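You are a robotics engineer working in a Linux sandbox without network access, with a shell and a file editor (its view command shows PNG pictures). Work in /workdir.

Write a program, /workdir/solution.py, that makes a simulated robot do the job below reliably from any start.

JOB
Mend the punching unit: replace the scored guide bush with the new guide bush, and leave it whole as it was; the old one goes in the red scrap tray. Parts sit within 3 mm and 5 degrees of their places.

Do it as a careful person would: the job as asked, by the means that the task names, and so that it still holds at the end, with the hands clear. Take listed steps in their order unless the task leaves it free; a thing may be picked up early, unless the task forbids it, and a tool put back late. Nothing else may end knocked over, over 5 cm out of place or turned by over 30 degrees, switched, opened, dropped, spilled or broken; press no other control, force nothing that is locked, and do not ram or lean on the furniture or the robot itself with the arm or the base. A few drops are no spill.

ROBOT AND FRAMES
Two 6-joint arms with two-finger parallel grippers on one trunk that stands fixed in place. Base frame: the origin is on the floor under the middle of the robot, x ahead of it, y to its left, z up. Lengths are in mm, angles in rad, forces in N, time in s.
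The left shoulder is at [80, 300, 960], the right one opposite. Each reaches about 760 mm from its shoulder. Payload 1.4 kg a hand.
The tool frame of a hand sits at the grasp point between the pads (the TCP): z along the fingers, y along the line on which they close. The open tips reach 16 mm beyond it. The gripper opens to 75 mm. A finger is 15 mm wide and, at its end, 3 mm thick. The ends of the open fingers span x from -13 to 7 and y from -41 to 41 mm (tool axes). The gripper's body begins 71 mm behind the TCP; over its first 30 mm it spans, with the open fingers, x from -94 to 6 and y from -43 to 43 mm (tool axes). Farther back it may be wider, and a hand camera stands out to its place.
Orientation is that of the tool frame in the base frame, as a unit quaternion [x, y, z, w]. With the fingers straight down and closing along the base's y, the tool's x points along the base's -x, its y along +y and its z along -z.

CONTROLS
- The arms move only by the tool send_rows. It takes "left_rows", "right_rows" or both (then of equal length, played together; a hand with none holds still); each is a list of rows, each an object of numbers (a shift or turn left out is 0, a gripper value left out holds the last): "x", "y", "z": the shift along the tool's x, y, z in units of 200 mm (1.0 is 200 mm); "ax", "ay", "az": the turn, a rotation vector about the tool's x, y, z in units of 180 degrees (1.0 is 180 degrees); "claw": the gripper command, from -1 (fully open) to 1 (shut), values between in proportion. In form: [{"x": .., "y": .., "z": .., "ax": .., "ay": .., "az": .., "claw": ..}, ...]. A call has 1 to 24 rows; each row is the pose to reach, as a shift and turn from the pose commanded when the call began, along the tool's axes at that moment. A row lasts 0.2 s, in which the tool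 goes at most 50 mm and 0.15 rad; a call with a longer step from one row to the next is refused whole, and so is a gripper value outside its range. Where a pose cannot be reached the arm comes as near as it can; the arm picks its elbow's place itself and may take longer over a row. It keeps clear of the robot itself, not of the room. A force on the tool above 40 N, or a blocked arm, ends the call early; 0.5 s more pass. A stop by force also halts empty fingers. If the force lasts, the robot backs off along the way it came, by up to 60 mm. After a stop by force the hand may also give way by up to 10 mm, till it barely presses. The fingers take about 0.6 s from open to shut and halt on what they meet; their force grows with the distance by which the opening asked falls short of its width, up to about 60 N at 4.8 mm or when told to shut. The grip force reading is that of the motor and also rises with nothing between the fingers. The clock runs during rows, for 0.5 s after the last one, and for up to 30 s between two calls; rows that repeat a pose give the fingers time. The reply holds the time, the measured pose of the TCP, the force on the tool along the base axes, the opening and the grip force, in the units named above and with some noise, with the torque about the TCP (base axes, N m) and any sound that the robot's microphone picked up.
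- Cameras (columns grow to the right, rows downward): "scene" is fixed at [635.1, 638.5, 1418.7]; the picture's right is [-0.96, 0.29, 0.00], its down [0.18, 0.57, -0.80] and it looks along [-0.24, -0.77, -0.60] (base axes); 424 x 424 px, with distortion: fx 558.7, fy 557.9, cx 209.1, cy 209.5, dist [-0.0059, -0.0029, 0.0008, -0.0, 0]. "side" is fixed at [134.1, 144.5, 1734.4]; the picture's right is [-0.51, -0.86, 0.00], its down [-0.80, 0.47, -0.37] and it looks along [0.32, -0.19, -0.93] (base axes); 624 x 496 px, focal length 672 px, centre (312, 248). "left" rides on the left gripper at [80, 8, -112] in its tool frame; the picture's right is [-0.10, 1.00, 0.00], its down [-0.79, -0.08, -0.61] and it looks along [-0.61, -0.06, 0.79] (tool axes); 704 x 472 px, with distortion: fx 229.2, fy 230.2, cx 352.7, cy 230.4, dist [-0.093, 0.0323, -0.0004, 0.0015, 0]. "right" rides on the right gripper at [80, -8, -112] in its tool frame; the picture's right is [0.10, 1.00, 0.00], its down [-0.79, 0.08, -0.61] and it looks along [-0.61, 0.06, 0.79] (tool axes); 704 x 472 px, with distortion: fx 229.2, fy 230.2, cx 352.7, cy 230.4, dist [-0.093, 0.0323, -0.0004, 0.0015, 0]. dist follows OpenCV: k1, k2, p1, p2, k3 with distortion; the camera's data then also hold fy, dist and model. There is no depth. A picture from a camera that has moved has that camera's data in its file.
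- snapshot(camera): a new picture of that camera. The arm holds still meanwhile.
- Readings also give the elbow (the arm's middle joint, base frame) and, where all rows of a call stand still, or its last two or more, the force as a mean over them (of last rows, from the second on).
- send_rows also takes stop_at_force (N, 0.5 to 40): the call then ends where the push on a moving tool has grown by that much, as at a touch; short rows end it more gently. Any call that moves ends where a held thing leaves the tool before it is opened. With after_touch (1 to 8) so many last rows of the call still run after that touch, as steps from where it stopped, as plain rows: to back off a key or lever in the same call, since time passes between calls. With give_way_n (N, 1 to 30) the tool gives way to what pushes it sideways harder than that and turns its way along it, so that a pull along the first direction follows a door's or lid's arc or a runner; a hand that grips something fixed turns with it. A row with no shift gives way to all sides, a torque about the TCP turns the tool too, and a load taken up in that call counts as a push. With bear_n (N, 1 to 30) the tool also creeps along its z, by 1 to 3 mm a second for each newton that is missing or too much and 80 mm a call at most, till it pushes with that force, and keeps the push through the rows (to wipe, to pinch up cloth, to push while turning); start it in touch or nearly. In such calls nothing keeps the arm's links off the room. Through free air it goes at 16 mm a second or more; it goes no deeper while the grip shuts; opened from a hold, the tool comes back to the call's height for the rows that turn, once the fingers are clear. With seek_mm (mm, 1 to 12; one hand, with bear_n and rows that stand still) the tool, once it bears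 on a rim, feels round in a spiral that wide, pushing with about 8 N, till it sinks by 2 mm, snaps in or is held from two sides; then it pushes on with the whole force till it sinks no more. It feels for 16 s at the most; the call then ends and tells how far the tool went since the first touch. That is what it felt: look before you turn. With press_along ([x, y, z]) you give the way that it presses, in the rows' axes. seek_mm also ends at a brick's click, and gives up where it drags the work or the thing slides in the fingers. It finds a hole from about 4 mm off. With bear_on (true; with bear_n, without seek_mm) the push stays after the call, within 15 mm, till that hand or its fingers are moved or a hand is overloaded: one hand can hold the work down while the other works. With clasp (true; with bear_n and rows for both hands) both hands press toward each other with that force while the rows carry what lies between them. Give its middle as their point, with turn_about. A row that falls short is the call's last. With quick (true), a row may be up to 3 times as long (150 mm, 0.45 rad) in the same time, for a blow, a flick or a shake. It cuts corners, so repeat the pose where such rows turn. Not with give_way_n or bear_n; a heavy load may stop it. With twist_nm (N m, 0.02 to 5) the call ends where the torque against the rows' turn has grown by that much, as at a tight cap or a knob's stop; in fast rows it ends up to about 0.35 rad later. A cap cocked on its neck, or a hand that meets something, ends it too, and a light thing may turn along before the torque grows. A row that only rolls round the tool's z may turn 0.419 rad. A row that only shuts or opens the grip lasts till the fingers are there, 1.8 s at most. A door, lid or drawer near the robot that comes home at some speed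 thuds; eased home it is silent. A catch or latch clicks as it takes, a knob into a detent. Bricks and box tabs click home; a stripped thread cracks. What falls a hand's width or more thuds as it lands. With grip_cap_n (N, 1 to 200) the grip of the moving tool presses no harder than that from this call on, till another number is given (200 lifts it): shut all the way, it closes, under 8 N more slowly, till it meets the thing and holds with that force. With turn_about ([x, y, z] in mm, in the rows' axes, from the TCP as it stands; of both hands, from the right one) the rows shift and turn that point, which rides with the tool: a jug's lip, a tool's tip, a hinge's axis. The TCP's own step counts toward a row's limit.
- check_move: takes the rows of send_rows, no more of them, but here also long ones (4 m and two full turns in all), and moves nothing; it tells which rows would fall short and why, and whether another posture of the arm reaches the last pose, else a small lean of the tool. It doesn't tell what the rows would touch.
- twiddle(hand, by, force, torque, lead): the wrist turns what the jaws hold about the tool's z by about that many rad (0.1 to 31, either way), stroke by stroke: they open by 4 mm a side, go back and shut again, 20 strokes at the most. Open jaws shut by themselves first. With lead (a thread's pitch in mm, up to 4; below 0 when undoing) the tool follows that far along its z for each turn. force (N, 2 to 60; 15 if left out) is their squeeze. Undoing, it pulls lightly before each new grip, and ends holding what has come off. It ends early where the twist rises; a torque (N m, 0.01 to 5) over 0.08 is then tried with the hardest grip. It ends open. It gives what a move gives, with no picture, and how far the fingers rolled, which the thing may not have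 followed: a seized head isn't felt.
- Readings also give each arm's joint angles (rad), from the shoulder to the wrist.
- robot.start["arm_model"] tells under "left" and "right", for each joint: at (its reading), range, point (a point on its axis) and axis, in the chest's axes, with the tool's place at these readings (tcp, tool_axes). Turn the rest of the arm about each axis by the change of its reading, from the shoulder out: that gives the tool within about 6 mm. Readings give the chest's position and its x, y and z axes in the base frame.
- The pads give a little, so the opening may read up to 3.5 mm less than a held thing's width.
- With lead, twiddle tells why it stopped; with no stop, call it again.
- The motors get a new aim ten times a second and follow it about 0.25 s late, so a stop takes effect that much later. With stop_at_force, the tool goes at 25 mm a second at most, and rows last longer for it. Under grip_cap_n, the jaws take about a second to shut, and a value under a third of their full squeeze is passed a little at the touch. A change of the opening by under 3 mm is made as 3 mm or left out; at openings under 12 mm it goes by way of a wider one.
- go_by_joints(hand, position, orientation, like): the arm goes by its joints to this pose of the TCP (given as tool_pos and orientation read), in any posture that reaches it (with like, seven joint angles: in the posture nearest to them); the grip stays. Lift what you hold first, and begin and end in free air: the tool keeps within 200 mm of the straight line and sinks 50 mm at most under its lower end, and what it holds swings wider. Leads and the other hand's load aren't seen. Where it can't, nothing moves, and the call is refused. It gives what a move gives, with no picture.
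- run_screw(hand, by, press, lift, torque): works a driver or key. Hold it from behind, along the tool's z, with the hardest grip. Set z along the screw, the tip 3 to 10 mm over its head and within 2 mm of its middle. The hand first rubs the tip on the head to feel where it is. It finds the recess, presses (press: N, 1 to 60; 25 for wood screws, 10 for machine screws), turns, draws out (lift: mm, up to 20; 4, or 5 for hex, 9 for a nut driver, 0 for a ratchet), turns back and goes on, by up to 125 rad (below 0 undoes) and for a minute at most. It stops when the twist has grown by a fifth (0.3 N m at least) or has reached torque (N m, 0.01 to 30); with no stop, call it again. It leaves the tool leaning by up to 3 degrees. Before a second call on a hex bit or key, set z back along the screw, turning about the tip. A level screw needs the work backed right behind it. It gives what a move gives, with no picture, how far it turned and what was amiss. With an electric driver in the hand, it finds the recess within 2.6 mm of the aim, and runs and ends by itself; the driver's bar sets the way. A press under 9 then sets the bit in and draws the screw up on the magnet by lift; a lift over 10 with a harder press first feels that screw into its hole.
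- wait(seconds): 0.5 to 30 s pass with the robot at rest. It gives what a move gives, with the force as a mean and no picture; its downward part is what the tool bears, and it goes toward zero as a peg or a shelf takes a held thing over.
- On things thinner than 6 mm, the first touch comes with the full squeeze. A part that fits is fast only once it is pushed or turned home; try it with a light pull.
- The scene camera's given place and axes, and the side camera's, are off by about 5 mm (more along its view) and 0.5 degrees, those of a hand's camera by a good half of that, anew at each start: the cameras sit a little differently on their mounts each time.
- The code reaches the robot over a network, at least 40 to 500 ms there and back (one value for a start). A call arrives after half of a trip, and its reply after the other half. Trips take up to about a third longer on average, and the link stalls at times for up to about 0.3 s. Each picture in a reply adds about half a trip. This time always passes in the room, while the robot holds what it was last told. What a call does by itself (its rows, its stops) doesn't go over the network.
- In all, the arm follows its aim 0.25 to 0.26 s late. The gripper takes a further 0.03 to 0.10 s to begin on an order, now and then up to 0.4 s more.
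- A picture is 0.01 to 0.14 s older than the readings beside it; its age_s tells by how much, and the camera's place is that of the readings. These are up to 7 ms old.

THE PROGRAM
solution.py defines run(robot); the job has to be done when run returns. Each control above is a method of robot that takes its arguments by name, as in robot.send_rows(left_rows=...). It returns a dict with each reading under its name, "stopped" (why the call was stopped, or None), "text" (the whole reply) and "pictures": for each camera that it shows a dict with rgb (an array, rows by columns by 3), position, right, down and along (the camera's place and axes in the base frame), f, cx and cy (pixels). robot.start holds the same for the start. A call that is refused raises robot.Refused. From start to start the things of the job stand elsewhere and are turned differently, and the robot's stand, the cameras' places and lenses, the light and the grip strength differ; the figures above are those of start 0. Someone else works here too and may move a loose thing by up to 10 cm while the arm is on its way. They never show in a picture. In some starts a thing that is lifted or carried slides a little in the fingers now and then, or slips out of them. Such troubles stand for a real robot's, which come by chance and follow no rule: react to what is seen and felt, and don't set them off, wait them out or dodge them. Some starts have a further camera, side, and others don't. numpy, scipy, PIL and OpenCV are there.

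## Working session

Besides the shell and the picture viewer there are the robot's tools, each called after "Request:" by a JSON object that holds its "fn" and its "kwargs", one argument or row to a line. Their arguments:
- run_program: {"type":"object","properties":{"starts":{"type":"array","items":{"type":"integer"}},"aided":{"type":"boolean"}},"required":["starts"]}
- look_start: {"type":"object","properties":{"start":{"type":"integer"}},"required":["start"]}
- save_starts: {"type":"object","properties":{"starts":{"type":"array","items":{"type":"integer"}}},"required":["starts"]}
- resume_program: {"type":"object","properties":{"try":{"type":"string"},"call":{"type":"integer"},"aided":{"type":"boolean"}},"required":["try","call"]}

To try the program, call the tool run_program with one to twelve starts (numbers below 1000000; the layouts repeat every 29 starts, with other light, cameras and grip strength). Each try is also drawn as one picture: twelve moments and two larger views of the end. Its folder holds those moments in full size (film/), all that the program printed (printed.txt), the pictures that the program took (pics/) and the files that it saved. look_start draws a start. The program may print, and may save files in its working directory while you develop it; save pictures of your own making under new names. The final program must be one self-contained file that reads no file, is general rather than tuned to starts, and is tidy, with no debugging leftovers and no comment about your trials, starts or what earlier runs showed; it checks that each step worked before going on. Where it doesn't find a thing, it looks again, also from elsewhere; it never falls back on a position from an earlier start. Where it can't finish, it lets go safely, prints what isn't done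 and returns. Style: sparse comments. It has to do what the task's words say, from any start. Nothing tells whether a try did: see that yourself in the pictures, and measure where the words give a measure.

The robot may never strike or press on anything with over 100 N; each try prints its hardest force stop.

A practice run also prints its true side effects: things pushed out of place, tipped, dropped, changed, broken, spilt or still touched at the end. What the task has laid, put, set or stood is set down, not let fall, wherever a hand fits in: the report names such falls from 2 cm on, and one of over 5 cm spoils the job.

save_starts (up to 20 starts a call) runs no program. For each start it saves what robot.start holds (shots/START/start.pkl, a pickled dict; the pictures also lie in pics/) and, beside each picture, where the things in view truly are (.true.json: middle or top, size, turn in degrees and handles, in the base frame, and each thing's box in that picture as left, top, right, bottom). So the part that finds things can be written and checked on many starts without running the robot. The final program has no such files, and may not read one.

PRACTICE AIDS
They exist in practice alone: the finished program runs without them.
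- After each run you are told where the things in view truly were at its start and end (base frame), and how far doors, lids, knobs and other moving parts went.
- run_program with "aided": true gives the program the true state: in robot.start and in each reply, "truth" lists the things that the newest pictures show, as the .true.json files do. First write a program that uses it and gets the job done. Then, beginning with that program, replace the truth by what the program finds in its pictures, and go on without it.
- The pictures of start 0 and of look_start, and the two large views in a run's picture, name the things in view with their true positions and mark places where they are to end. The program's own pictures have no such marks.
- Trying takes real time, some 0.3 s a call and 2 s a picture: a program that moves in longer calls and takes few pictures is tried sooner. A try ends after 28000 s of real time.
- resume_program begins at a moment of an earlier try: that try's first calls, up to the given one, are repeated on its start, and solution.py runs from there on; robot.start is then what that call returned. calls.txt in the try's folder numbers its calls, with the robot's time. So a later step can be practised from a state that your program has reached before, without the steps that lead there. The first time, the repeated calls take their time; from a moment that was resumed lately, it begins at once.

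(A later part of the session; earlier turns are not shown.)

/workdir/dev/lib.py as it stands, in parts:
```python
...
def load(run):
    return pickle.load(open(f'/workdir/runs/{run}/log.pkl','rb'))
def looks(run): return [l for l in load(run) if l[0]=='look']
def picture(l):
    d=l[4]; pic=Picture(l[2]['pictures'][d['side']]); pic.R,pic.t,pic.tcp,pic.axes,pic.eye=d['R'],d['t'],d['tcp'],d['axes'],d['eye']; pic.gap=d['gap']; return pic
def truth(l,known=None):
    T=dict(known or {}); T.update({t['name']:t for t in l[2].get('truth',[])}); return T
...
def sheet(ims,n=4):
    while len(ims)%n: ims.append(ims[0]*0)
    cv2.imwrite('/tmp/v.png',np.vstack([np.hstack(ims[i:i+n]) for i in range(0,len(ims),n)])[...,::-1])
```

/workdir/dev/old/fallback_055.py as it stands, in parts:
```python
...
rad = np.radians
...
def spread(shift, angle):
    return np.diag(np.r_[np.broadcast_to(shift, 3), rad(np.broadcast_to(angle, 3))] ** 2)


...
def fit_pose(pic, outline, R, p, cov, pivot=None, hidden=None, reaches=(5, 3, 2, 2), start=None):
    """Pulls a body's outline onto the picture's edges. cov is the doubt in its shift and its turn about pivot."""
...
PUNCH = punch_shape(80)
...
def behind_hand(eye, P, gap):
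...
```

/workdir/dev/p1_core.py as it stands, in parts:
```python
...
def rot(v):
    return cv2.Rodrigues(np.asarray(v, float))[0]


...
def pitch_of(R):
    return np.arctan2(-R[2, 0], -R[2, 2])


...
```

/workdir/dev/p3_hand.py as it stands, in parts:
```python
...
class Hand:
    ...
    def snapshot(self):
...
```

```bash
cd /workdir; ls runs/055_start143/pics | head -6; ls runs/055_start143/pics | tail -4; cat runs/055_start143/pics/$(ls runs/055_start143/pics | grep json | tail -1); echo; sed -n 300,330p runs/055_start143/calls.txt | tr '\n' ';'; python3 dev/sum.py runs/056*; python3 dev/show.py 056_start143 | tail -42 | cut -c1-200
```

```text
000_left.json
000_left.png
000_right.json
000_right.png
000_scene.json
000_scene.png
994_left.json
994_left.png
998_left.json
998_left.png
{"position": [345.3, 253.0, 1018.2], "right": [0.2648, 0.9643, -0.0082], "down": [0.4998, -0.1299, 0.8564], "along": [0.8247, -0.2308, -0.5164], "f": 229.2, "cx": 352.7, "cy": 230.4, "fy": 230.2, "dist": [-0.093, 0.0323, -0.0004, 0.0015, 0], "model": "radial", "age_s": 0.024}
300 498.3 s send_rows;301 500.1 s send_rows;302 501.8 s send_rows;303 503.9 s send_rows;304 506.0 s send_rows;305 507.6 s send_rows;306 508.0 s snapshot;307 509.5 s send_rows;308 511.6 s send_rows;309 511.9 s snapshot;310 514.7 s send_rows;311 517.0 s send_rows;312 517.4 s snapshot;313 523.5 s send_rows;314 525.0 s send_rows;315 525.4 s snapshot;316 526.8 s send_rows;317 527.9 s send_rows;318 529.0 s send_rows;319 530.1 s send_rows;320 530.4 s snapshot;321 532.3 s send_rows;322 532.7 s snapshot;323 535.0 s send_rows;324 537.2 s send_rows;325 539.5 s send_rows;326 541.8 s send_rows;327 542.1 s snapshot;328 547.4 s send_rows;329 547.7 s snapshot;330 549.3 s send_rows;== 056_start141 
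== 056_start143 
  34 unplaced bring 0.00
41 c152 close_in 1.00/73 tcp(69.8 -18.4 58.0) g58.1 seek 0.76 0.82 113 (71.1 -19.3 0.0)
   miss new bush 0 (-0.4 -0.0 -0.8)
42 c154 grasp 1.00/71 tcp(70.5 -19.1 57.8) g34.6 
43 c157 lift 1.00/73 tcp(68.5 -17.0 65.3) g34.6 part(68.5 -16.9 7.5) tilt(0.5 -0.5) err(0.2 0.2 0.0) T1 held 0.8 102 (0.3 0.0 0.0) (-0.1 -0.6 -0.0)
44 c160 bring 0.83/144 tcp(2.1 0.3 157.2) g34.6 part(2.2 0.2 99.4) tilt(0.5 -0.4) err(1.0 -1.8 -1.1) T0 held 0.88 137 (-0.1 0.6 0.0) (0.1 -1.0 -0.0)
45 c164 rub 0.92/162 tcp(-0.6 -0.8 147.7) g34.6 part(-0.2 -0.8 89.9) tilt(0.1 0.1) err(0.5 -0.4 -1.6) T0 held 0.87 135 (0.0 -0.0 0.0) (0.0 -1.1 0.0)
(-1.6 0.1 -2.8) (-1.4 2.6 -3.0) (-1.5 -1.7 -2.9) (-1.4 2.8 -3.0) (-1.9 -1.7 -3.0) (-1.2 2.9 -3.1) (-1.4 -2.1 -3.0) (-1.1 3.2 -3.0) (-1.3 -2.4 -3.0) (0.3 5.4 -3.2) (0.5 -2.3 -3.5) (0.7 4.3 -7.5) (4.0 1
(-0.2 1.4 51.7)F3 (0.8 0.9 45.6)F3 (0.4 0.3 43.1)F3 47 c188 release 0.91/157 tcp(-0.1 0.1 100.6) g34.2 part(0.3 0.8 42.9) tilt(0.1 -0.7) err(1.1 -0.6 -0.6) T0 
48 c191 check 0.91/158 tcp(-0.1 0.0 101.2) g57.4 along 0.85 -1.5
   plan spring (26.6 -46.3 18.0)
49 c194 grasp 0.89/246 tcp(-5.5 106.1 154.2) g53.2 seek 0.91 0.93 123 (-1.8 107.9 82.0)
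50 c196 close_in 0.89/235 tcp(-4.6 109.6 124.2) g53.2 seek 0.88 0.86 113 (-1.8 107.9 82.0)
51 c202 close_in 0.91/230 tcp(-4.0 109.8 110.0) g53.2 seek 0.87 0.84 111 (-2.0 107.8 82.0)
   miss spring 0 (-0.0 0.1 -0.7)
52 c204 grasp 0.91/231 tcp(-3.9 109.7 109.4) g30.0 
53 c207 lift 0.88/225 tcp(-2.9 109.9 126.4) g30.0 part(-1.0 107.8 99.0) tilt(0.0 0.2) err(-0.3 0.8 0.0) T0 held 0.81 91 (0.1 -0.1 0.1) (-0.0 -0.5 0.0)
54 c209 bring 0.93/165 tcp(1.9 3.9 144.3) g30.0 part(3.4 1.7 117.0) tilt(0.1 -0.2) err(-0.8 1.3 0.0) T0 held 0.85 96 (-0.2 -0.2 0.0) (-0.4 -0.4 -0.0)
55 c213 rub 0.95/172 tcp(-2.3 3.1 131.4) g30.0 part(-0.9 0.8 104.1) tilt(0.0 -0.2) err(-0.9 1.8 0.1) T0 held 0.87 98 (0.0 0.0 0.0) (-0.5 -0.3 -0.0)
(0.2 0.8 0.6) (0.1 2.0 0.5) (-0.0 -1.4 0.4) (-0.0 2.6 0.4) (-0.2 -2.4 0.4) (-0.2 1.8 0.2) (-0.4 -2.4 0.5) (-0.2 2.2 0.1) (-0.5 -2.5 0.2) (-0.3 2.3 0.2) (-0.8 -3.0 0.2) (-0.2 2.4 0.3) (-0.4 -3.5 0.2) (
57 c266 bring 0.94/167 tcp(-5.0 -1.4 144.3) g30.0 part(-3.6 -4.0 117.1) tilt(0.0 0.1) err(-0.8 -0.0 0.1) T0 held 0.85 96 (0.1 0.1 0.0) (-0.4 -0.4 0.0)
58 c270 rub 0.94/174 tcp(-2.6 5.4 132.7) g30.0 part(-1.0 2.9 105.5) tilt(-0.1 0.2) err(-1.1 1.2 0.5) T0 held 0.8 90 (-0.1 -0.0 0.0) (-0.5 -0.3 0.0)
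(-2.1 -0.1 0.2) (-2.0 1.4 -0.0) (-2.1 -2.2 -0.2) (-1.5 2.5 0.1) (-1.7 -2.8 -0.0) (-1.3 3.0 0.1) (-1.5 -2.8 -0.0) (-0.9 2.8 -0.4) (-0.8 -4.2 -0.4) (-0.7 1.1 -3.1) (-1.1 -3.7 -3.2) (-0.9 1.4 -3.8) (-1.5
60 c294 check 0.93/174 tcp(-1.7 4.5 120.0) g52.8 along 0.84 -1.5
   plan punch (20.8 -46.2 18.0)
61 c297 grasp 0.98/45 tcp(11.5 -87.8 173.3) g55.9 seek 0.77 0.77 77 (12.3 -90.7 30.0)
62 c300 close_in 0.92/65 tcp(10.1 -89.0 64.6) g55.9 seek 0.75 0.79 79 (11.9 -89.8 30.0)
63 c307 close_in 0.97/70 tcp(9.8 -88.6 47.4) g55.9 seek 0.71 0.8 80 (11.5 -89.4 30.0)
   miss punch 0 (-1.1 0.6 2.0)
64 c309 close_in 0.88/68 tcp(8.3 -85.4 58.3) g55.9 seek 0.75 0.81 81 (11.5 -89.4 30.0)
65 c315 close_in 0.83/60 tcp(8.6 -86.4 49.8) g55.9 seek 0.72 0.86 86 (11.3 -89.3 30.0)
   miss punch 1 (1.2 -0.1 -0.5)
66 c317 grasp 0.97/74 tcp(8.5 -86.3 48.3) g32.3 
67 c322 lift 1.00/65 tcp(7.6 -85.6 142.9) g32.3 part(10.0 -87.4 44.6) tilt(0.3 -0.7) err(-1.5 1.0 -0.4) T1 held 0.82 197 (1.0 -1.1 -0.0) (0.1 -0.1 -0.0)
68 c324 bring 0.79/129 tcp(-2.5 5.0 242.1) g32.3 part(1.1 1.1 143.7) tilt(-0.3 -0.4) err(0.7 -1.4 -1.3) T1 held 0.88 210 (0.9 0.8 -0.0) (0.5 -0.6 -0.0)
69 c327 refit_punch 0.76/123 tcp(-3.0 4.7 238.9) g32.3 part(1.1 0.6 140.5) tilt(-0.1 0.1) err(1.7 -0.4 -1.5) T0 held 0.85 203 (0.0 -0.2 -0.0) (0.4 -0.5 0.0)
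70 c335 thread 0.84/145 tcp(-3.6 5.0 202.8) g32.3 part(0.6 1.1 104.4) tilt(-0.0 -0.1) err(1.2 -0.1 -0.6) T1 
71 c341 tip_depth 0.89/153 tcp(-3.3 4.0 190.8) g32.3 part(1.2 -0.3 92.5) tilt(-0.3 0.1) err(0.8 -0.5 -0.5) T0 along 0.46 -0.5
72 c343 tip_depth 0.90/158 tcp(-3.2 4.0 180.8) g32.3 part(0.9 0.2 82.4) tilt(-0.1 -0.2) err(0.8 -0.5 0.4) T0 along 0.51 0.0
73 c347 lower_collar 0.93/171 tcp(-3.6 5.0 152.3) g32.3 part(0.7 0.8 53.9) tilt(-0.2 0.1) err(0.4 0.5 -0.1) T0 
74 c351 release 0.92/170 tcp(-4.1 5.5 144.9) g32.3 part(-0.1 1.7 46.5) tilt(-0.0 -0.2) err(0.6 0.4 0.5) T1 
75 c354 check 0.94/173 tcp(-4.3 5.2 145.3) g55.5 along 0.66 -0.5
76 c357 work 0.86/255 tcp(-73.2 115.0 290.8) g55.5 
```

```bash
cd /workdir; grep snapshot runs/055_start143/calls.txt | awk '{printf "%s ", $1}' | cut -c1-1200; cat > dev/fin.py <<'E'
# sheet of crops from a final-build run: fin.py RUN side x0,y0,x1,y1 calls...
import sys,cv2,numpy as np
run,side=sys.argv[1:3]; x0,y0,x1,y1=map(int,sys.argv[3].split(',')); ims=[]
for c in sys.argv[4:]:
    im=cv2.imread(f'/workdir/runs/{run}/pics/{int(c):03d}_{side}.png').astype(float)[::-1,::-1][y0:y1,x0:x1]
    im=(255*(im/np.percentile(im,99.5)).clip(0,1)**.8).astype(np.uint8); k=400/max(im.shape[:2]); im=cv2.resize(im,None,fx=k,fy=k,interpolation=cv2.INTER_CUBIC)
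    cv2.putText(im,c,(4,16),0,.5,(0,255,255),1); ims.append(im)
n=min(4,len(ims))
while len(ims)%n: ims.append(ims[0]*0)
cv2.imwrite('/tmp/v.png',np.vstack([np.hstack(ims[i:i+n]) for i in range(0,len(ims),n)]))
E
python3 dev/fin.py 055_start143 left 200,90,500,472 327 329 $(grep snapshot runs/055_start143/calls.txt | awk '$1>330 && $1<400{printf "%s ", $1}' | cut -d' ' -f1-10)
```

```text
3 4 6 8 10 16 18 23 26 31 37 39 43 49 51 55 60 63 66 68 74 76 78 80 86 89 92 94 100 102 107 112 117 122 127 132 135 139 141 144 151 154 157 159 165 167 170 173 177 198 201 204 207 209 215 217 220 222 226 277 279 283 306 309 312 315 320 322 327 329 332 341 347 349 353 359 361 365 371 375 381 383 387 393 395 399 405 407 411 417 419 423 429 431 435 441 445 451 453 457 463 465 469 475 477 481 487 489 493 499 501 505 507 510 517 523 527 533 537 543 547 553 557 563 567 573 577 583 587 593 597 603 607 613 615 619 625 629 635 637 641 647 651 657 661 663 666 675 681 683 687 693 695 699 705 707 711 717 721 727 731 737 739 743 749 751 755 761 763 767 773 775 779 785 787 791 797 801 807 809 813 819 823 829 833 835 838 846 852 854 858 864 866 870 876 880 886 890 896 900 906 910 916 918 922 928 932 938 942 948 952 958 962 968 972 978 982 988 992 995 997 1004 [ WARN:0@0.012] global loadsave.cpp:275 findDecoder imread_('/workdir/runs/055_start143/pics/327_left.png'): can't open/read file: check file path/integrity
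Traceback (most recent call last):
  File "/workdir/dev/fin.py", line 5, in <module>
    im=cv2.imread(f'/workdir/runs/{run}/pics/{int(c):03d}_{side}.png').astype(float)[::-1,::-1][y0:y1,x0:x1]
       ^^^^^^^^^^^^^^^^^^^^^^^^^^^^^^^^^^^^^^^^^^^^^^^^^^^^^^^^^^^^^^^^^^^^^^
AttributeError: 'NoneType' object has no attribute 'astype'
```

View /tmp/v.png

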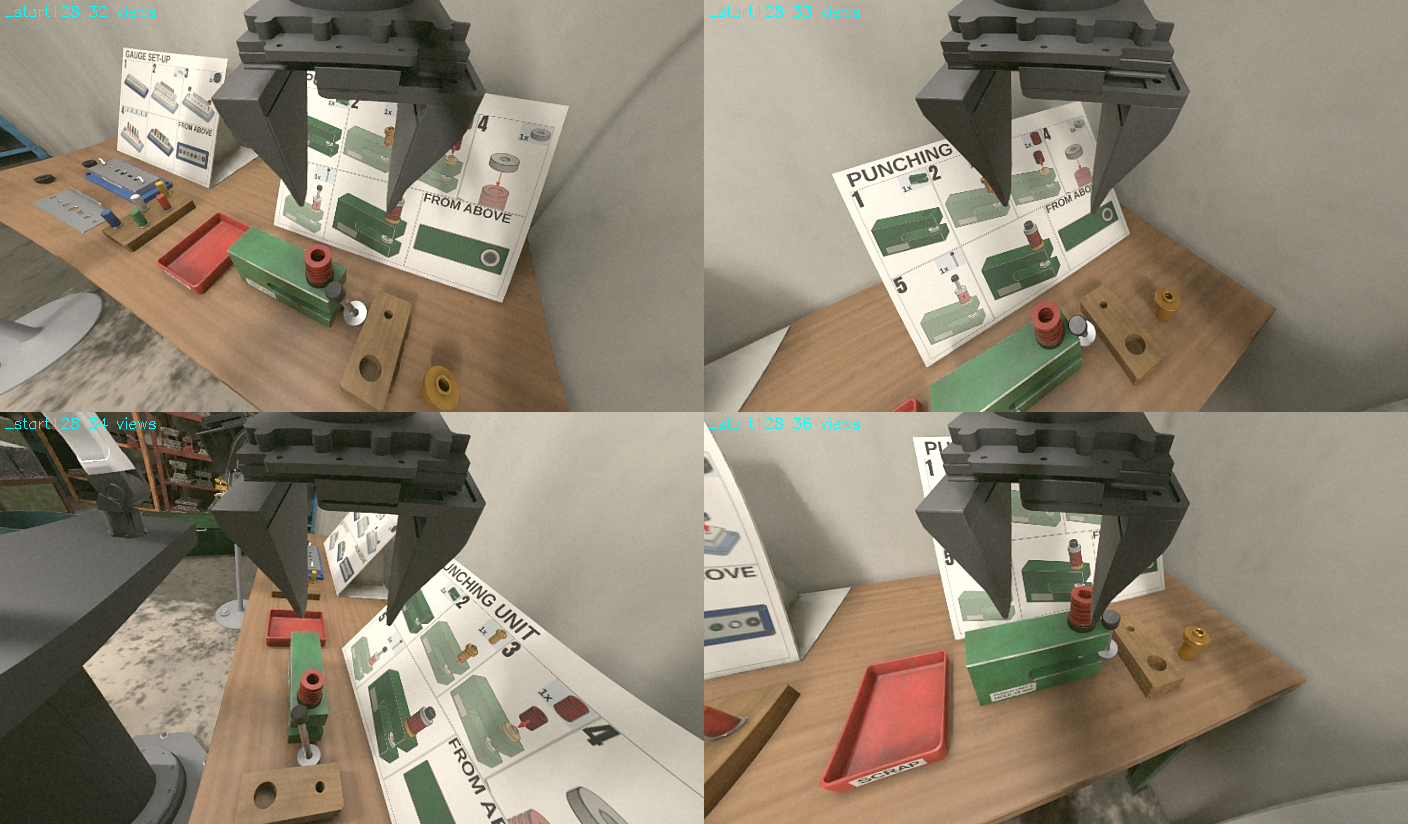

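```bash
cd /workdir; ls runs/055_start143/pics | grep png | sed 's/_left.png//' | sort -n | tr '\n' ' ' | cut -c1-700
```

```text
000 000_right.png 000_scene.png 000_side.png 003 005_right.png 009 012 014 021 024 030 034 040 047 049 054 061 063 068 074 078 082 084 091 093 095 098 104 108 111 114 120 122 128 134 140 146 151 157 160 165 167 171 178 182 185 187 194 196 199 202 207 230 233 236 239 241 248 250 253 255 260 314 316 320 345 348 351 354 360 362 367 369 372 382 388 390 394 400 402 407 413 417 423 425 429 436 438 442 448 450 454 460 462 467 473 475 479 485 489 495 498 502 508 510 514 520 522 526 533 535 539 545 547 551 553 556 563 570 574 580 584 590 594 600 605 611 615 621 625 631 635 641 646 652 656 662 664 668 674 678 684 687 691 697 701 707 711 713 716 725 732 734 738 744 746 750 756 758 762 768 772 779 783 7
```

```bash
cd /workdir; cat > dev/fin.py <<'E'
# sheet of crops from a final-build run: fin.py RUN side x0,y0,x1,y1 snapshot-indices...
import sys,cv2,glob,numpy as np
run,side=sys.argv[1:3]; x0,y0,x1,y1=map(int,sys.argv[3].split(',')); ims=[]
F=sorted([f for f in glob.glob(f'/workdir/runs/{run}/pics/*.png') if '/000_' not in f],key=lambda f:int(f.split('/')[-1].split('_')[0]))
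C=[l.split()[0] for l in open(f'/workdir/runs/{run}/calls.txt') if 'snapshot' in l]
for c in sys.argv[4:]:
    im=cv2.imread(F[int(c)]).astype(float)[::-1,::-1][y0:y1,x0:x1]
    im=(255*(im/np.percentile(im,99.5)).clip(0,1)**.8).astype(np.uint8); k=400/max(im.shape[:2]); im=cv2.resize(im,None,fx=k,fy=k,interpolation=cv2.INTER_CUBIC)
    cv2.putText(im,f'{c} c{C[int(c)]}',(4,16),0,.5,(0,255,255),1); ims.append(im)
n=min(4,len(ims))
while len(ims)%n: ims.append(ims[0]*0)
cv2.imwrite('/tmp/v.png',np.vstack([np.hstack(ims[i:i+n]) for i in range(0,len(ims),n)]))
E
python3 dev/fin.py 055_start143 left 230,130,480,472 68 69 70 71 72 73 74 75 76 77 78 79
```

```text
(no output)
```

View /tmp/v.png

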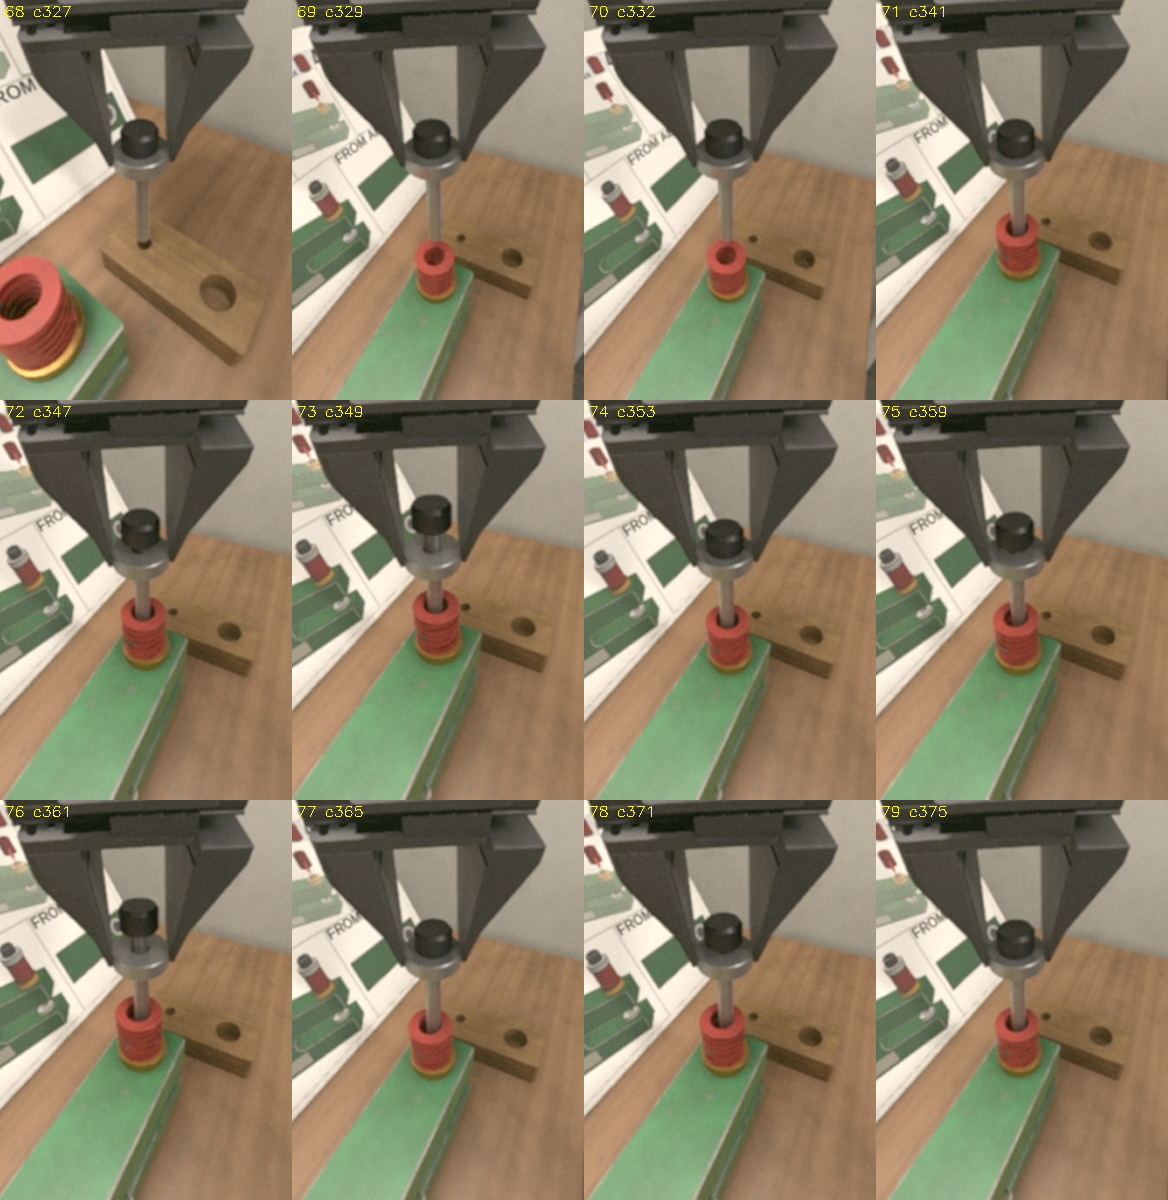

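```bash
cd /workdir; cat > solution.py <<'E'
import pickle
def run(robot):
    r = robot.snapshot(camera="left")
    pickle.dump((robot.start, r), open("snap.pkl", "wb"))
    for t in r["truth"]:
        if t["name"] in ("headed punch", "spring collar", "guide bush", "stripper spring", "punching unit frame"):
            print({k: v for k, v in t.items() if k not in ("box", "size", "handles")})
E
```

```text
(no output)
```

Request:
{"fn": "resume_program", "kwargs": {
  "try": "055_start143",
  "call": 341,
  "aided": true
}}

```text
start 143: the program ran to its end; ended at 562 s after 1 calls; force stops 0; side effects: pu collar is still touched; picture: runs/057_start143/film.png
truly, at the start (base frame, mm): guide bush middle [527.0, 255.0, 767.0], turned -63.0 degrees; stripper spring middle [463.0, 220.0, 849.0], turned -45.0 degrees; spring collar middle [463.0, 220.0, 871.0], turned -45.0 degrees; headed punch middle [463.0, 220.0, 838.0], turned -45.0 degrees; scored guide bush middle [463.0, 220.0, 811.0], turned -45.0 degrees; red scrap tray top [299.0, 370.0, 744.0], turned -45.0 degrees; scrap tray middle [299.0, 370.0, 754.0], turned -45.0 degrees; green plug gauge middle [174.0, 461.0, 773.0], turned -45.0 degrees; red plug gauge middle [208.0, 495.0, 773.0], turned -45.0 degrees; punching unit frame middle [424.0, 259.0, 781.0], turned -45.0 degrees; door middle [228.0, -511.0, 999.0], turned to 0.0 degrees (shut 0.0, open 100.0); blue plug gauge middle [126.0, 475.0, 773.0], turned -45.0 degrees; white plug gauge middle [160.0, 509.0, 773.0], turned -45.0 degrees; gauge block middle [175.0, 494.0, 751.0], turned -45.0 degrees; yellow plug gauge middle [194.0, 543.0, 773.0], turned -45.0 degrees; leaflet middle [619.0, 355.0, 873.0],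 turned -45.0 degrees
truly, at the end (base frame, mm): guide bush middle [463.0, 220.0, 811.0], turned -83.0 degrees; stripper spring middle [463.0, 221.0, 849.0], turned -48.0 degrees; spring collar middle [460.0, 220.0, 935.0], turned -30.0 degrees; headed punch middle [462.0, 219.0, 902.0], turned -23.0 degrees; scored guide bush middle [266.0, 361.0, 771.0], turned 0.0 degrees; red scrap tray top [299.0, 370.0, 744.0], turned -45.0 degrees; punching unit frame middle [424.0, 259.0, 781.0], turned -45.0 degrees; tool block middle [514.0, 141.0, 755.0], turned -44.0 degrees; door middle [228.0, -511.0, 999.0], turned to 0.0 degrees (shut 0.0, open 100.0); leaflet middle [620.0, 359.0, 873.0], turned -46.0 degrees; scrap tray middle [299.0, 370.0, 754.0], turned -45.0 degrees; red plug gauge middle [208.0, 495.0, 773.0], turned -45.0 degrees; green plug gauge middle [174.0, 461.0, 773.0], turned -45.0 degrees; gauge block middle [175.0, 494.0, 751.0], turned -45.0 degrees; white plug gauge middle [160.0, 509.0, 773.0], turned -45.0 degrees; yellow plug gauge middle [194.0, 543.0, 773.0], turned -45.0 degrees
truly, parts that move: door turns from 0 (shut) to 100 (open) degrees: 0 at the start, 0 to 0 on the way, 0 at the end
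{'name': 'guide bush', 'centre': [463.0, 220.0, 811.0], 'yaw': -83.0, 'tilt': 0, 'foot_top_z': [784.0, 839.0]}
{'name': 'stripper spring', 'centre': [463.0, 221.0, 849.0], 'yaw': -48.0, 'tilt': 0, 'foot_top_z': [832.0, 866.0]}
{'name': 'spring collar', 'centre': [460.0, 220.0, 935.0], 'yaw': -30.0, 'tilt': 4, 'foot_top_z': [928.0, 942.0]}
{'name': 'headed punch', 'centre': [462.0, 219.0, 902.0], 'yaw': -23.0, 'tilt': 4, 'foot_top_z': [849.0, 955.0]}
{'name': 'punching unit frame', 'centre': [424.0, 259.0, 781.0], 'yaw': -45.0, 'tilt': 0, 'foot_top_z': [740.0, 822.0]}
```

```bash
cd /workdir; cp dev/old/fallback_055.py solution.py; cat > dev/tl.py <<'E'
exec(open('/workdir/dev/lib.py').read())
import json
from PIL import Image
def tiltfit(pic,R,p,gap,hid=None):
    jaws=pic.axes[:,1]; best=None
    hidden=lambda P: behind_hand(pic.eye,(P-pic.tcp)@pic.axes,gap)|(hid(P) if hid else False)
    cov=spread((1.5,1.5,1),.4); cov[3:,3:]+=np.outer(jaws,jaws)*rad(3)**2
    fit=fit_pose(pic,PUNCH.outline,R,p,cov,p+85*R[:,2],hidden)
    return fit,np.degrees(fit.x[3:]@jaws),np.degrees(np.sqrt(jaws@fit.cov[3:,3:]@jaws))
if __name__=='__main__':
  for run in sys.argv[1:]:
    run=run.rstrip('/').split('/')[-1]; T={}; out=[]
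    for k,l in enumerate(looks(run)):
        T=truth(l,T); d=l[4]
        if d['held']=='punch' and l[1] in('lift','bring','refit_punch'):
            pic=picture(l); R,p=d['things']['punch']; fit,a,s=tiltfit(pic,R,p,d['gap'])
            out.append(f"{l[1][0]}{a:+.1f}/{fit.share:.2f}/T{T['spring collar'].get('tilt')}")
    print(run[-8:],f's{s:.1f}',*out)
E
python3 dev/tl.py runs/056* runs/052* runs/049*; cat > /tmp/t.py <<'E'
__name__='x'
exec(open('/workdir/dev/tl.py').read())
L=looks('056_start143'); d=L[69][4]
F=sorted([f for f in glob.glob('/workdir/runs/055_start143/pics/*.png') if '/000_' not in f],key=lambda f:int(f.split('/')[-1].split('_')[0]))
for i in (68,69,70):
    pic=picture(L[69]); pic.img=np.array(Image.open(F[i]).convert('RGB')).astype(np.float32); R,p=d['things']['punch']
    fit,a,s=tiltfit(pic,R,p,32.3); print(i,a,s,fit.share,fit.x[:3])
E
python3 /tmp/t.py
```

```text
start141 s0.2 l-0.7/0.84/T0 b+0.7/0.84/T0 l-0.3/0.91/T1 b-0.2/0.85/T1 r-0.2/0.85/T1
start143 s0.2 l-0.3/0.84/T0 b-0.2/0.86/T1 l+0.2/0.82/T1 b+0.2/0.88/T1 r+0.1/0.85/T0
start114 s0.2 l-0.3/0.86/T0 b+0.0/0.93/T1 l+0.1/0.89/T1 b+0.1/0.86/T1 r+0.1/0.84/T0
start115 s0.2 l-0.3/0.86/T1 b-0.3/0.90/T1 l+1.6/0.83/T1 b-0.1/0.88/T1 r-0.2/0.86/T1
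start116 s0.2 l-0.8/0.90/T0 b-0.7/0.92/T0 l+1.8/0.84/T1 b-0.2/0.89/T1 r-0.2/0.88/T0
start117 s0.2 l-0.3/0.88/T0 b-0.2/0.88/T0 l-0.5/0.87/T1 b-0.3/0.88/T0 r-0.3/0.90/T0
start118 s0.2 l-0.3/0.90/T0 b+0.0/0.88/T0 l-0.3/0.86/T1 b-0.0/0.87/T0 r-0.1/0.87/T1
start119 s0.2 l-1.1/0.89/T0 b-0.7/0.92/T0 l-0.4/0.91/T1 b-0.4/0.90/T1 r-0.4/0.91/T1
start120 s0.2 l-0.6/0.91/T0 b-0.6/0.92/T0 l-0.5/0.93/T1 b-0.3/0.91/T1 r-0.4/0.91/T1
start121 s0.2 l-0.5/0.88/T0 b-0.1/0.90/T0 l-0.4/0.88/T1 b-0.2/0.91/T0 r-0.3/0.87/T1
start122 s0.2 l-0.3/0.93/T0 b+0.6/0.89/T0 l-0.6/0.89/T1 b+0.1/0.89/T1 r+0.2/0.90/T1
start123 s0.2 l-0.3/0.87/T1 b-0.2/0.92/T0 l-0.4/0.89/T1 b-0.2/0.88/T0 r-0.3/0.91/T0
start124 s0.2 l-0.4/0.88/T1 b-0.4/0.93/T0 l-0.4/0.92/T1 b-0.4/0.90/T1 r-0.4/0.88/T0
start125 s0.2 l-0.2/0.86/T1 b+0.2/0.82/T0 l+1.8/0.82/T1 b-0.0/0.86/T0 r-0.2/0.83/T0
start100 s0.2 l-0.7/0.93/T0 b+0.8/0.89/T0 l-0.3/0.91/T1
start101 s0.2 l+0.4/0.86/T0 b+1.1/0.93/T0 l-0.4/0.88/T1 b-0.2/0.90/T0 r-0.3/0.84/T0
start102 s0.2 l-0.5/0.88/T0 b-0.3/0.90/T0 l-0.3/0.91/T1 b-0.2/0.89/T1 r-0.3/0.89/T1
start103 s0.2 l-0.4/0.91/T0 b+1.0/0.86/T0 l-0.3/0.91/T1 b-0.1/0.93/T1 r-0.2/0.93/T1
start104 s0.2 l-0.5/0.90/T1 b-0.3/0.89/T0 l-0.5/0.91/T1 b-0.5/0.91/T1 r-0.5/0.92/T1
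start105 s0.2 l-0.0/0.91/T0 b+0.1/0.92/T0 l-0.3/0.91/T1 b-0.3/0.88/T1 r-0.3/0.88/T0
start106 s0.2 l-0.4/0.90/T0 b-0.3/0.85/T0 l-0.3/0.87/T1 b-0.3/0.88/T0 r-0.3/0.87/T0
start107 s0.2 l-0.5/0.89/T0 b+0.4/0.89/T0 l-0.6/0.90/T1 b-0.6/0.94/T0 r-0.6/0.91/T0
68 -0.03998016973463758 0.22209121264783868 0.8075313807531381 [-0.6 -1.3 -0.4]
69 -0.24928654646569293 0.285186672744835 0.8326359832635983 [-0.8 -0.6  0.2]
70 -0.40130560651764646 0.26012889988391913 0.8535564853556485 [-0.8 -0.5  0.3]
```

```bash
cd /workdir; cat > /tmp/t.py <<'E'
__name__='x'
exec(open('/workdir/dev/tl.py').read())
L=looks('056_start143')
F=sorted([f for f in glob.glob('/workdir/runs/055_start143/pics/*.png') if '/000_' not in f],key=lambda f:int(f.split('/')[-1].split('_')[0]))
print('failed: cam pitch',[round(float(np.degrees(np.arcsin(-json.load(open(F[i][:-3]+'json'))['along'][2]))),1) for i in range(62,74)])
print('rerun: cam pitch',[round(float(np.degrees(np.arcsin(-L[i][2]['pictures']['left']['along'][2]))),1) for i in range(61,73)])
print('rerun: believed pitch',[round(float(np.degrees(pitch_of(L[i][4]['axes']))),1) for i in range(61,73)])
for run in ('056_start143','056_start141','052_start114','052_start115','052_start116','052_start125'):
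  o=[]
  for l in looks(run):
    d=l[4]
    if d['held']=='punch' and l[1] in('lift','bring','refit_punch'):
        pic=picture(l); R,p=d['things']['punch']; c=p+85*R[:,2]; r=[]
        for a in (-4,-2,0,2,4):
            Q=rot(pic.axes[:,1]*rad(a)); fit,b,s=tiltfit(pic,Q@R,c+Q@(p-c),d['gap']); r.append(f'{a+b:+.1f}/{fit.share:.2f}')
        print(run[-3:],l[1][:5],*r)
E
python3 /tmp/t.py
```

```text
failed: cam pitch [35.1, 34.8, 34.8, 35.0, 35.2, 35.1, 35.8, 31.4, 30.7, 30.6, 30.5, 30.7]
rerun: cam pitch [34.8, 35.3, 34.5, 35.1, 34.7, 34.9, 35.6, 34.9, 34.7, 34.8, 34.4, 34.7]
rerun: believed pitch [18.3, 17.7, 18.0, 17.5, 17.9, 17.6, 16.8, 17.4, 17.7, 17.5, 17.9, 17.4]
143 lift -0.4/0.85 -0.3/0.84 -0.3/0.84 -0.3/0.84 +1.1/0.82
143 bring -0.2/0.86 -0.2/0.86 -0.2/0.86 -0.1/0.86 +1.5/0.82
143 lift +0.1/0.81 +0.2/0.81 +0.2/0.82 +4.0/0.76 +4.0/0.76
143 bring +0.2/0.88 +0.2/0.88 +0.2/0.88 +0.2/0.88 +0.3/0.88
143 refit +0.1/0.85 +0.1/0.85 +0.1/0.85 +0.2/0.85 +0.2/0.85
141 lift -0.7/0.84 -0.7/0.84 -0.7/0.84 -0.7/0.84 -0.6/0.84
141 bring +0.1/0.83 +0.2/0.83 +0.7/0.84 +0.7/0.84 +0.8/0.85
141 lift -0.3/0.91 -0.3/0.91 -0.3/0.91 +2.4/0.86 +2.4/0.87
141 bring -0.2/0.85 -0.2/0.85 -0.2/0.85 -0.2/0.85 +0.7/0.81
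141 refit -0.2/0.85 -0.2/0.85 -0.2/0.85 -0.2/0.85 -0.2/0.83
114 lift -0.3/0.85 -0.3/0.86 -0.3/0.86 -0.3/0.86 -0.3/0.86
114 bring -0.0/0.93 -0.0/0.93 +0.0/0.93 +0.0/0.93 +0.3/0.92
114 lift +0.1/0.90 +0.1/0.89 +0.1/0.89 +3.1/0.86 +3.1/0.86
114 bring +0.1/0.86 +0.1/0.85 +0.1/0.86 +0.1/0.86 +0.1/0.86
114 refit +0.1/0.84 +0.1/0.84 +0.1/0.84 +0.1/0.84 +0.2/0.84
115 lift -0.4/0.86 -0.3/0.86 -0.3/0.86 -0.3/0.86 +1.4/0.81
115 bring -0.4/0.90 -0.4/0.90 -0.3/0.90 -0.2/0.89 +1.4/0.86
115 lift -0.4/0.84 -0.4/0.84 +1.6/0.83 +1.6/0.82 +1.6/0.83
115 bring -0.1/0.88 -0.1/0.88 -0.1/0.88 -0.1/0.88 -0.0/0.88
115 refit -0.3/0.86 -0.2/0.86 -0.2/0.86 -0.2/0.86 +1.1/0.83
116 lift -0.9/0.90 -0.9/0.90 -0.8/0.90 -0.8/0.90 -0.8/0.88
116 bring -0.8/0.92 -0.8/0.92 -0.7/0.92 +0.3/0.90 +0.5/0.90
116 lift -0.3/0.86 -0.3/0.86 +1.8/0.84 +1.8/0.83 +1.9/0.82
116 bring -0.2/0.89 -0.2/0.89 -0.2/0.89 -0.2/0.89 -0.2/0.89
116 refit -0.2/0.88 -0.2/0.88 -0.2/0.88 -0.2/0.88 -0.0/0.89
125 lift -0.2/0.86 -0.2/0.86 -0.2/0.86 -0.2/0.86 +1.3/0.80
125 bring +0.2/0.82 +0.2/0.82 +0.2/0.82 +0.2/0.83 +0.4/0.82
125 lift -0.4/0.85 -0.4/0.85 +1.8/0.82 +2.1/0.83 +2.1/0.82
125 bring -0.1/0.87 -0.0/0.86 -0.0/0.86 -0.0/0.86 +1.9/0.80
125 refit -0.2/0.83 -0.2/0.83 -0.2/0.83 -0.1/0.83 +3.7/0.72
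```

```bash
cd /workdir; grep snapshot runs/055_start141/calls.txt | awk '{printf "%s ", $1}'; python3 dev/fin.py 055_start141 right 130,100,600,472 46 50 51 52 53 54 55 56 57 58 59 60 61 62 63 64
```

```text
3 4 6 8 10 16 18 23 25 30 36 38 42 47 50 53 55 62 64 66 69 75 78 81 83 90 92 97 102 107 112 117 123 127 134 137 140 142 148 150 153 156 160 211 213 217 268 270 274 325 327 331 355 360 365 369 372 375 377 379 381 383 385 387 389 391 393 395 397 400 402 404 406 409 
```

View /tmp/v.png

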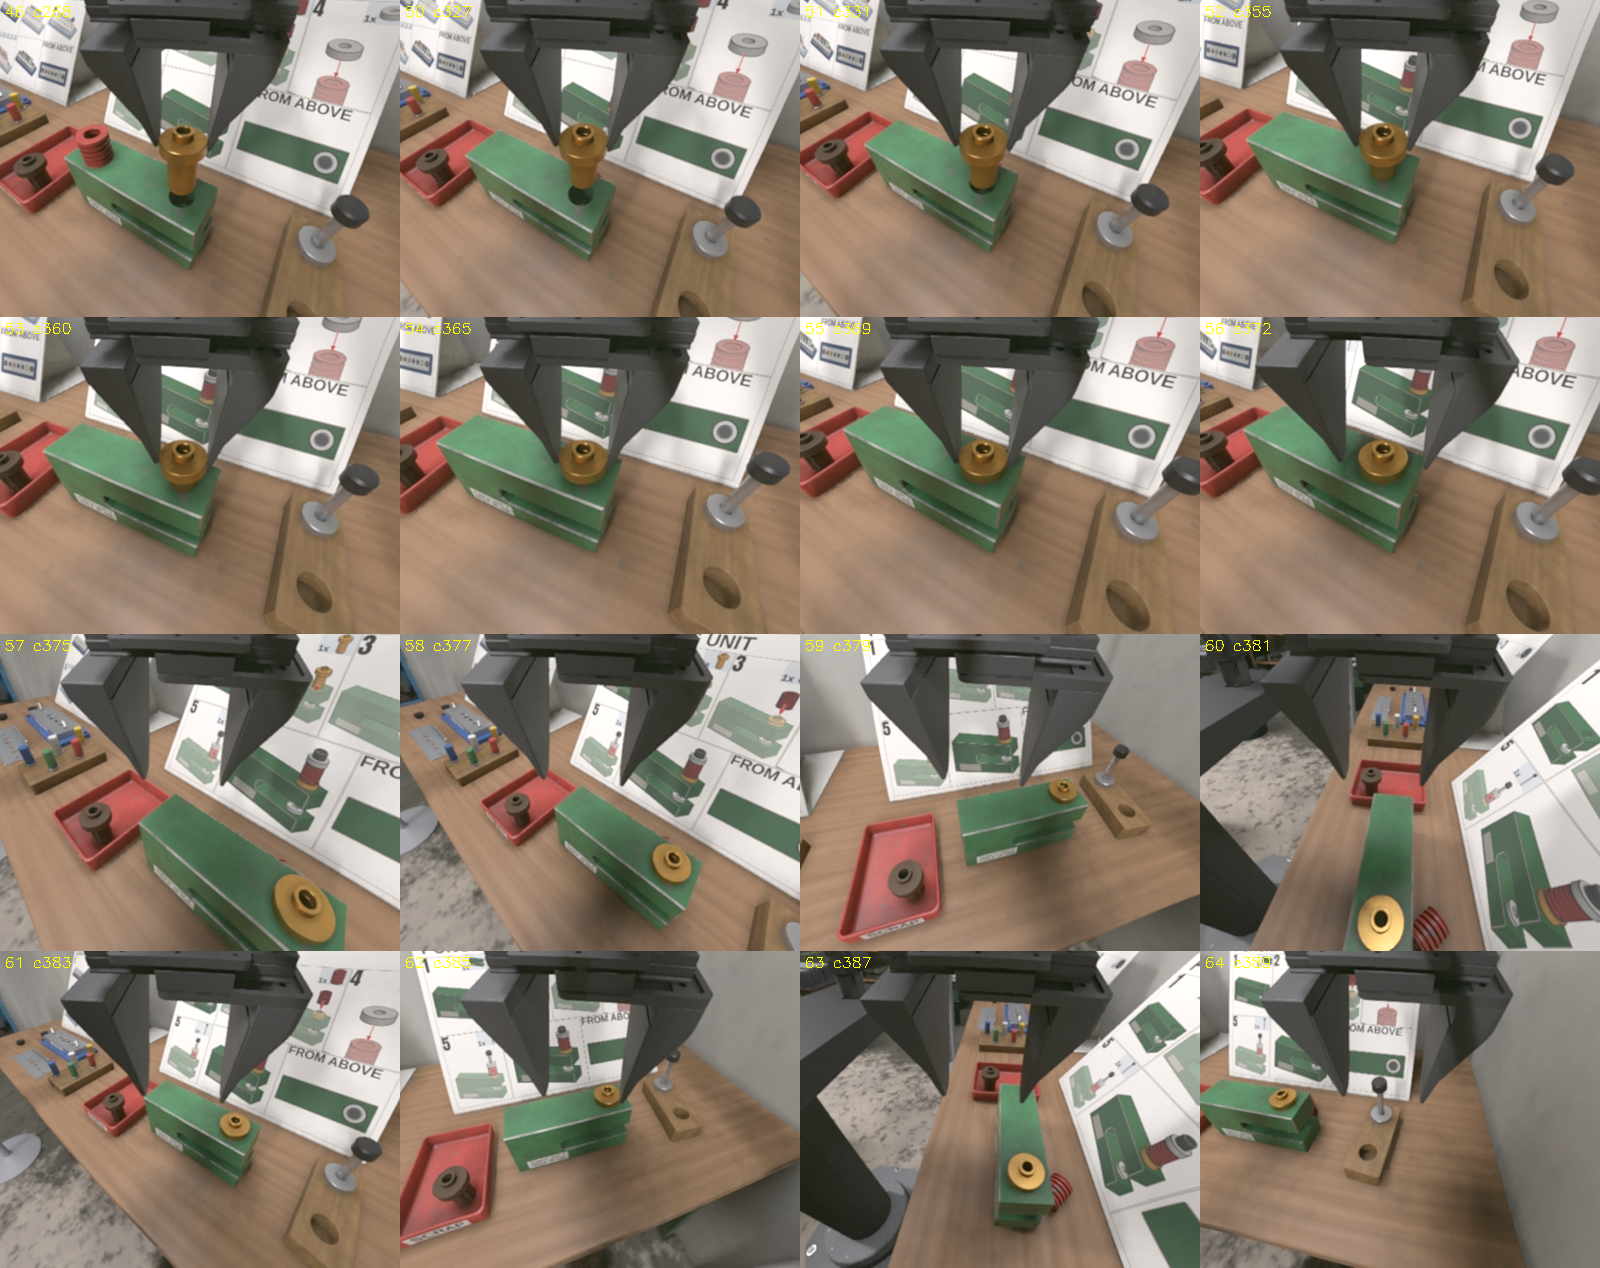

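```bash
cd /workdir; python3 dev/fin.py 055_start141 right 160,180,480,400 41 42 43 44 45 46 47 48 49 50 51 52; python3 dev/show.py 056_start141 38 50 | cut -c1-330
```

```text
38 c143 close_in 0.97/181 tcp(-71.0 -127.1 58.1) g58.3 seek 0.76 0.88 163 (-66.6 -126.5 -0.0)
   miss new bush 0 (1.7 -0.0 -0.7)
39 c145 grasp 0.97/198 tcp(-70.4 -127.0 58.3) g35.3 
40 c148 lift 0.97/221 tcp(-72.9 -127.4 71.5) g35.3 part(-69.6 -126.7 13.2) tilt(0.5 -0.0) err(-0.4 0.7 -0.3) T0 held 0.88 135 (0.4 0.1 -0.0) (0.0 -0.5 -0.0)
41 c151 bring 0.93/287 tcp(-3.1 -5.6 155.6) g35.3 part(0.6 -4.2 97.3) tilt(0.1 0.3) err(-0.3 -0.5 -0.3) T1 held 0.8 123 (0.5 0.1 -0.0) (0.4 -0.6 0.0)
42 c155 rub 0.95/291 tcp(-4.9 -0.6 146.8) g35.3 part(-1.0 1.0 88.5) tilt(0.4 0.2) err(0.2 -0.3 -0.0) T1 held 0.84 129 (-0.1 0.2 -0.0) (0.5 -0.4 -0.0)
(-2.1 0.2 -2.2) (-2.2 2.8 -2.7) (-2.3 -2.2 -2.7) (-1.8 3.1 -2.4) (-1.8 -1.8 -2.5) (-1.4 3.0 -2.4) (-1.7 -2.7 -2.7) (-1.2 3.7 -2.8) (0.1 -6.3 -2.6) (0.2 1.5 -2.7) (0.2 -5.2 -3.0) (1.1 2.1 -2.6) (1.0 -3.9 -2.7) (1.5 1.6 -2.7) (1.4 -4.0 -2.6) (1.8 2.0 -2.8) (1.3 -3.5 -2.4) (1.6 2.1 -2.4) (1.0 -3.8 -3.0) (1.2 2.2 -2.8) (0.5 -4.1 -2.
(-3.8 -0.9 68.8)F7 (-2.4 -2.2 67.0)F8 (-3.4 -0.3 65.1)F9 (-2.0 -2.3 62.9)F9 44 c191 wring 0.94/276 tcp(-6.6 -1.7 119.5) g35.3 part(-2.7 -0.3 61.1) tilt(0.6 0.1) err(-1.5 0.2 0.6) T2 
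(-2.5 -0.6 61.1)F9 (-1.0 -2.7 58.5)F10 (-2.6 -0.7 55.6)F10 (-1.3 -2.2 52.2)F9 45 c196 wring 0.96/276 tcp(-5.8 -1.9 108.2) g35.3 part(-1.9 -0.6 49.8) tilt(0.5 0.3) err(-0.6 0.0 0.3) T1 
(-2.1 -0.8 49.3)F10 (-0.5 -2.3 46.2)F10 (-1.8 -0.8 43.5)F10 46 c200 release 0.97/279 tcp(-4.5 -1.9 102.5) g35.3 part(-0.3 -0.4 44.1) tilt(0.1 0.5) err(-0.3 0.3 -0.4) T0 
47 c203 check 0.96/277 tcp(-4.8 -1.9 103.0) g58.0 along 0.85 -1.0
   plan spring (26.6 34.8 18.0)
48 c206 grasp 0.92/177 tcp(-2.4 107.0 155.4) g53.3 seek 0.86 0.89 117 (-2.5 104.4 82.0)
49 c208 close_in 1.00/210 tcp(-6.4 105.6 123.5) g53.3 seek 0.8 0.86 113 (-2.6 104.7 82.0)
```

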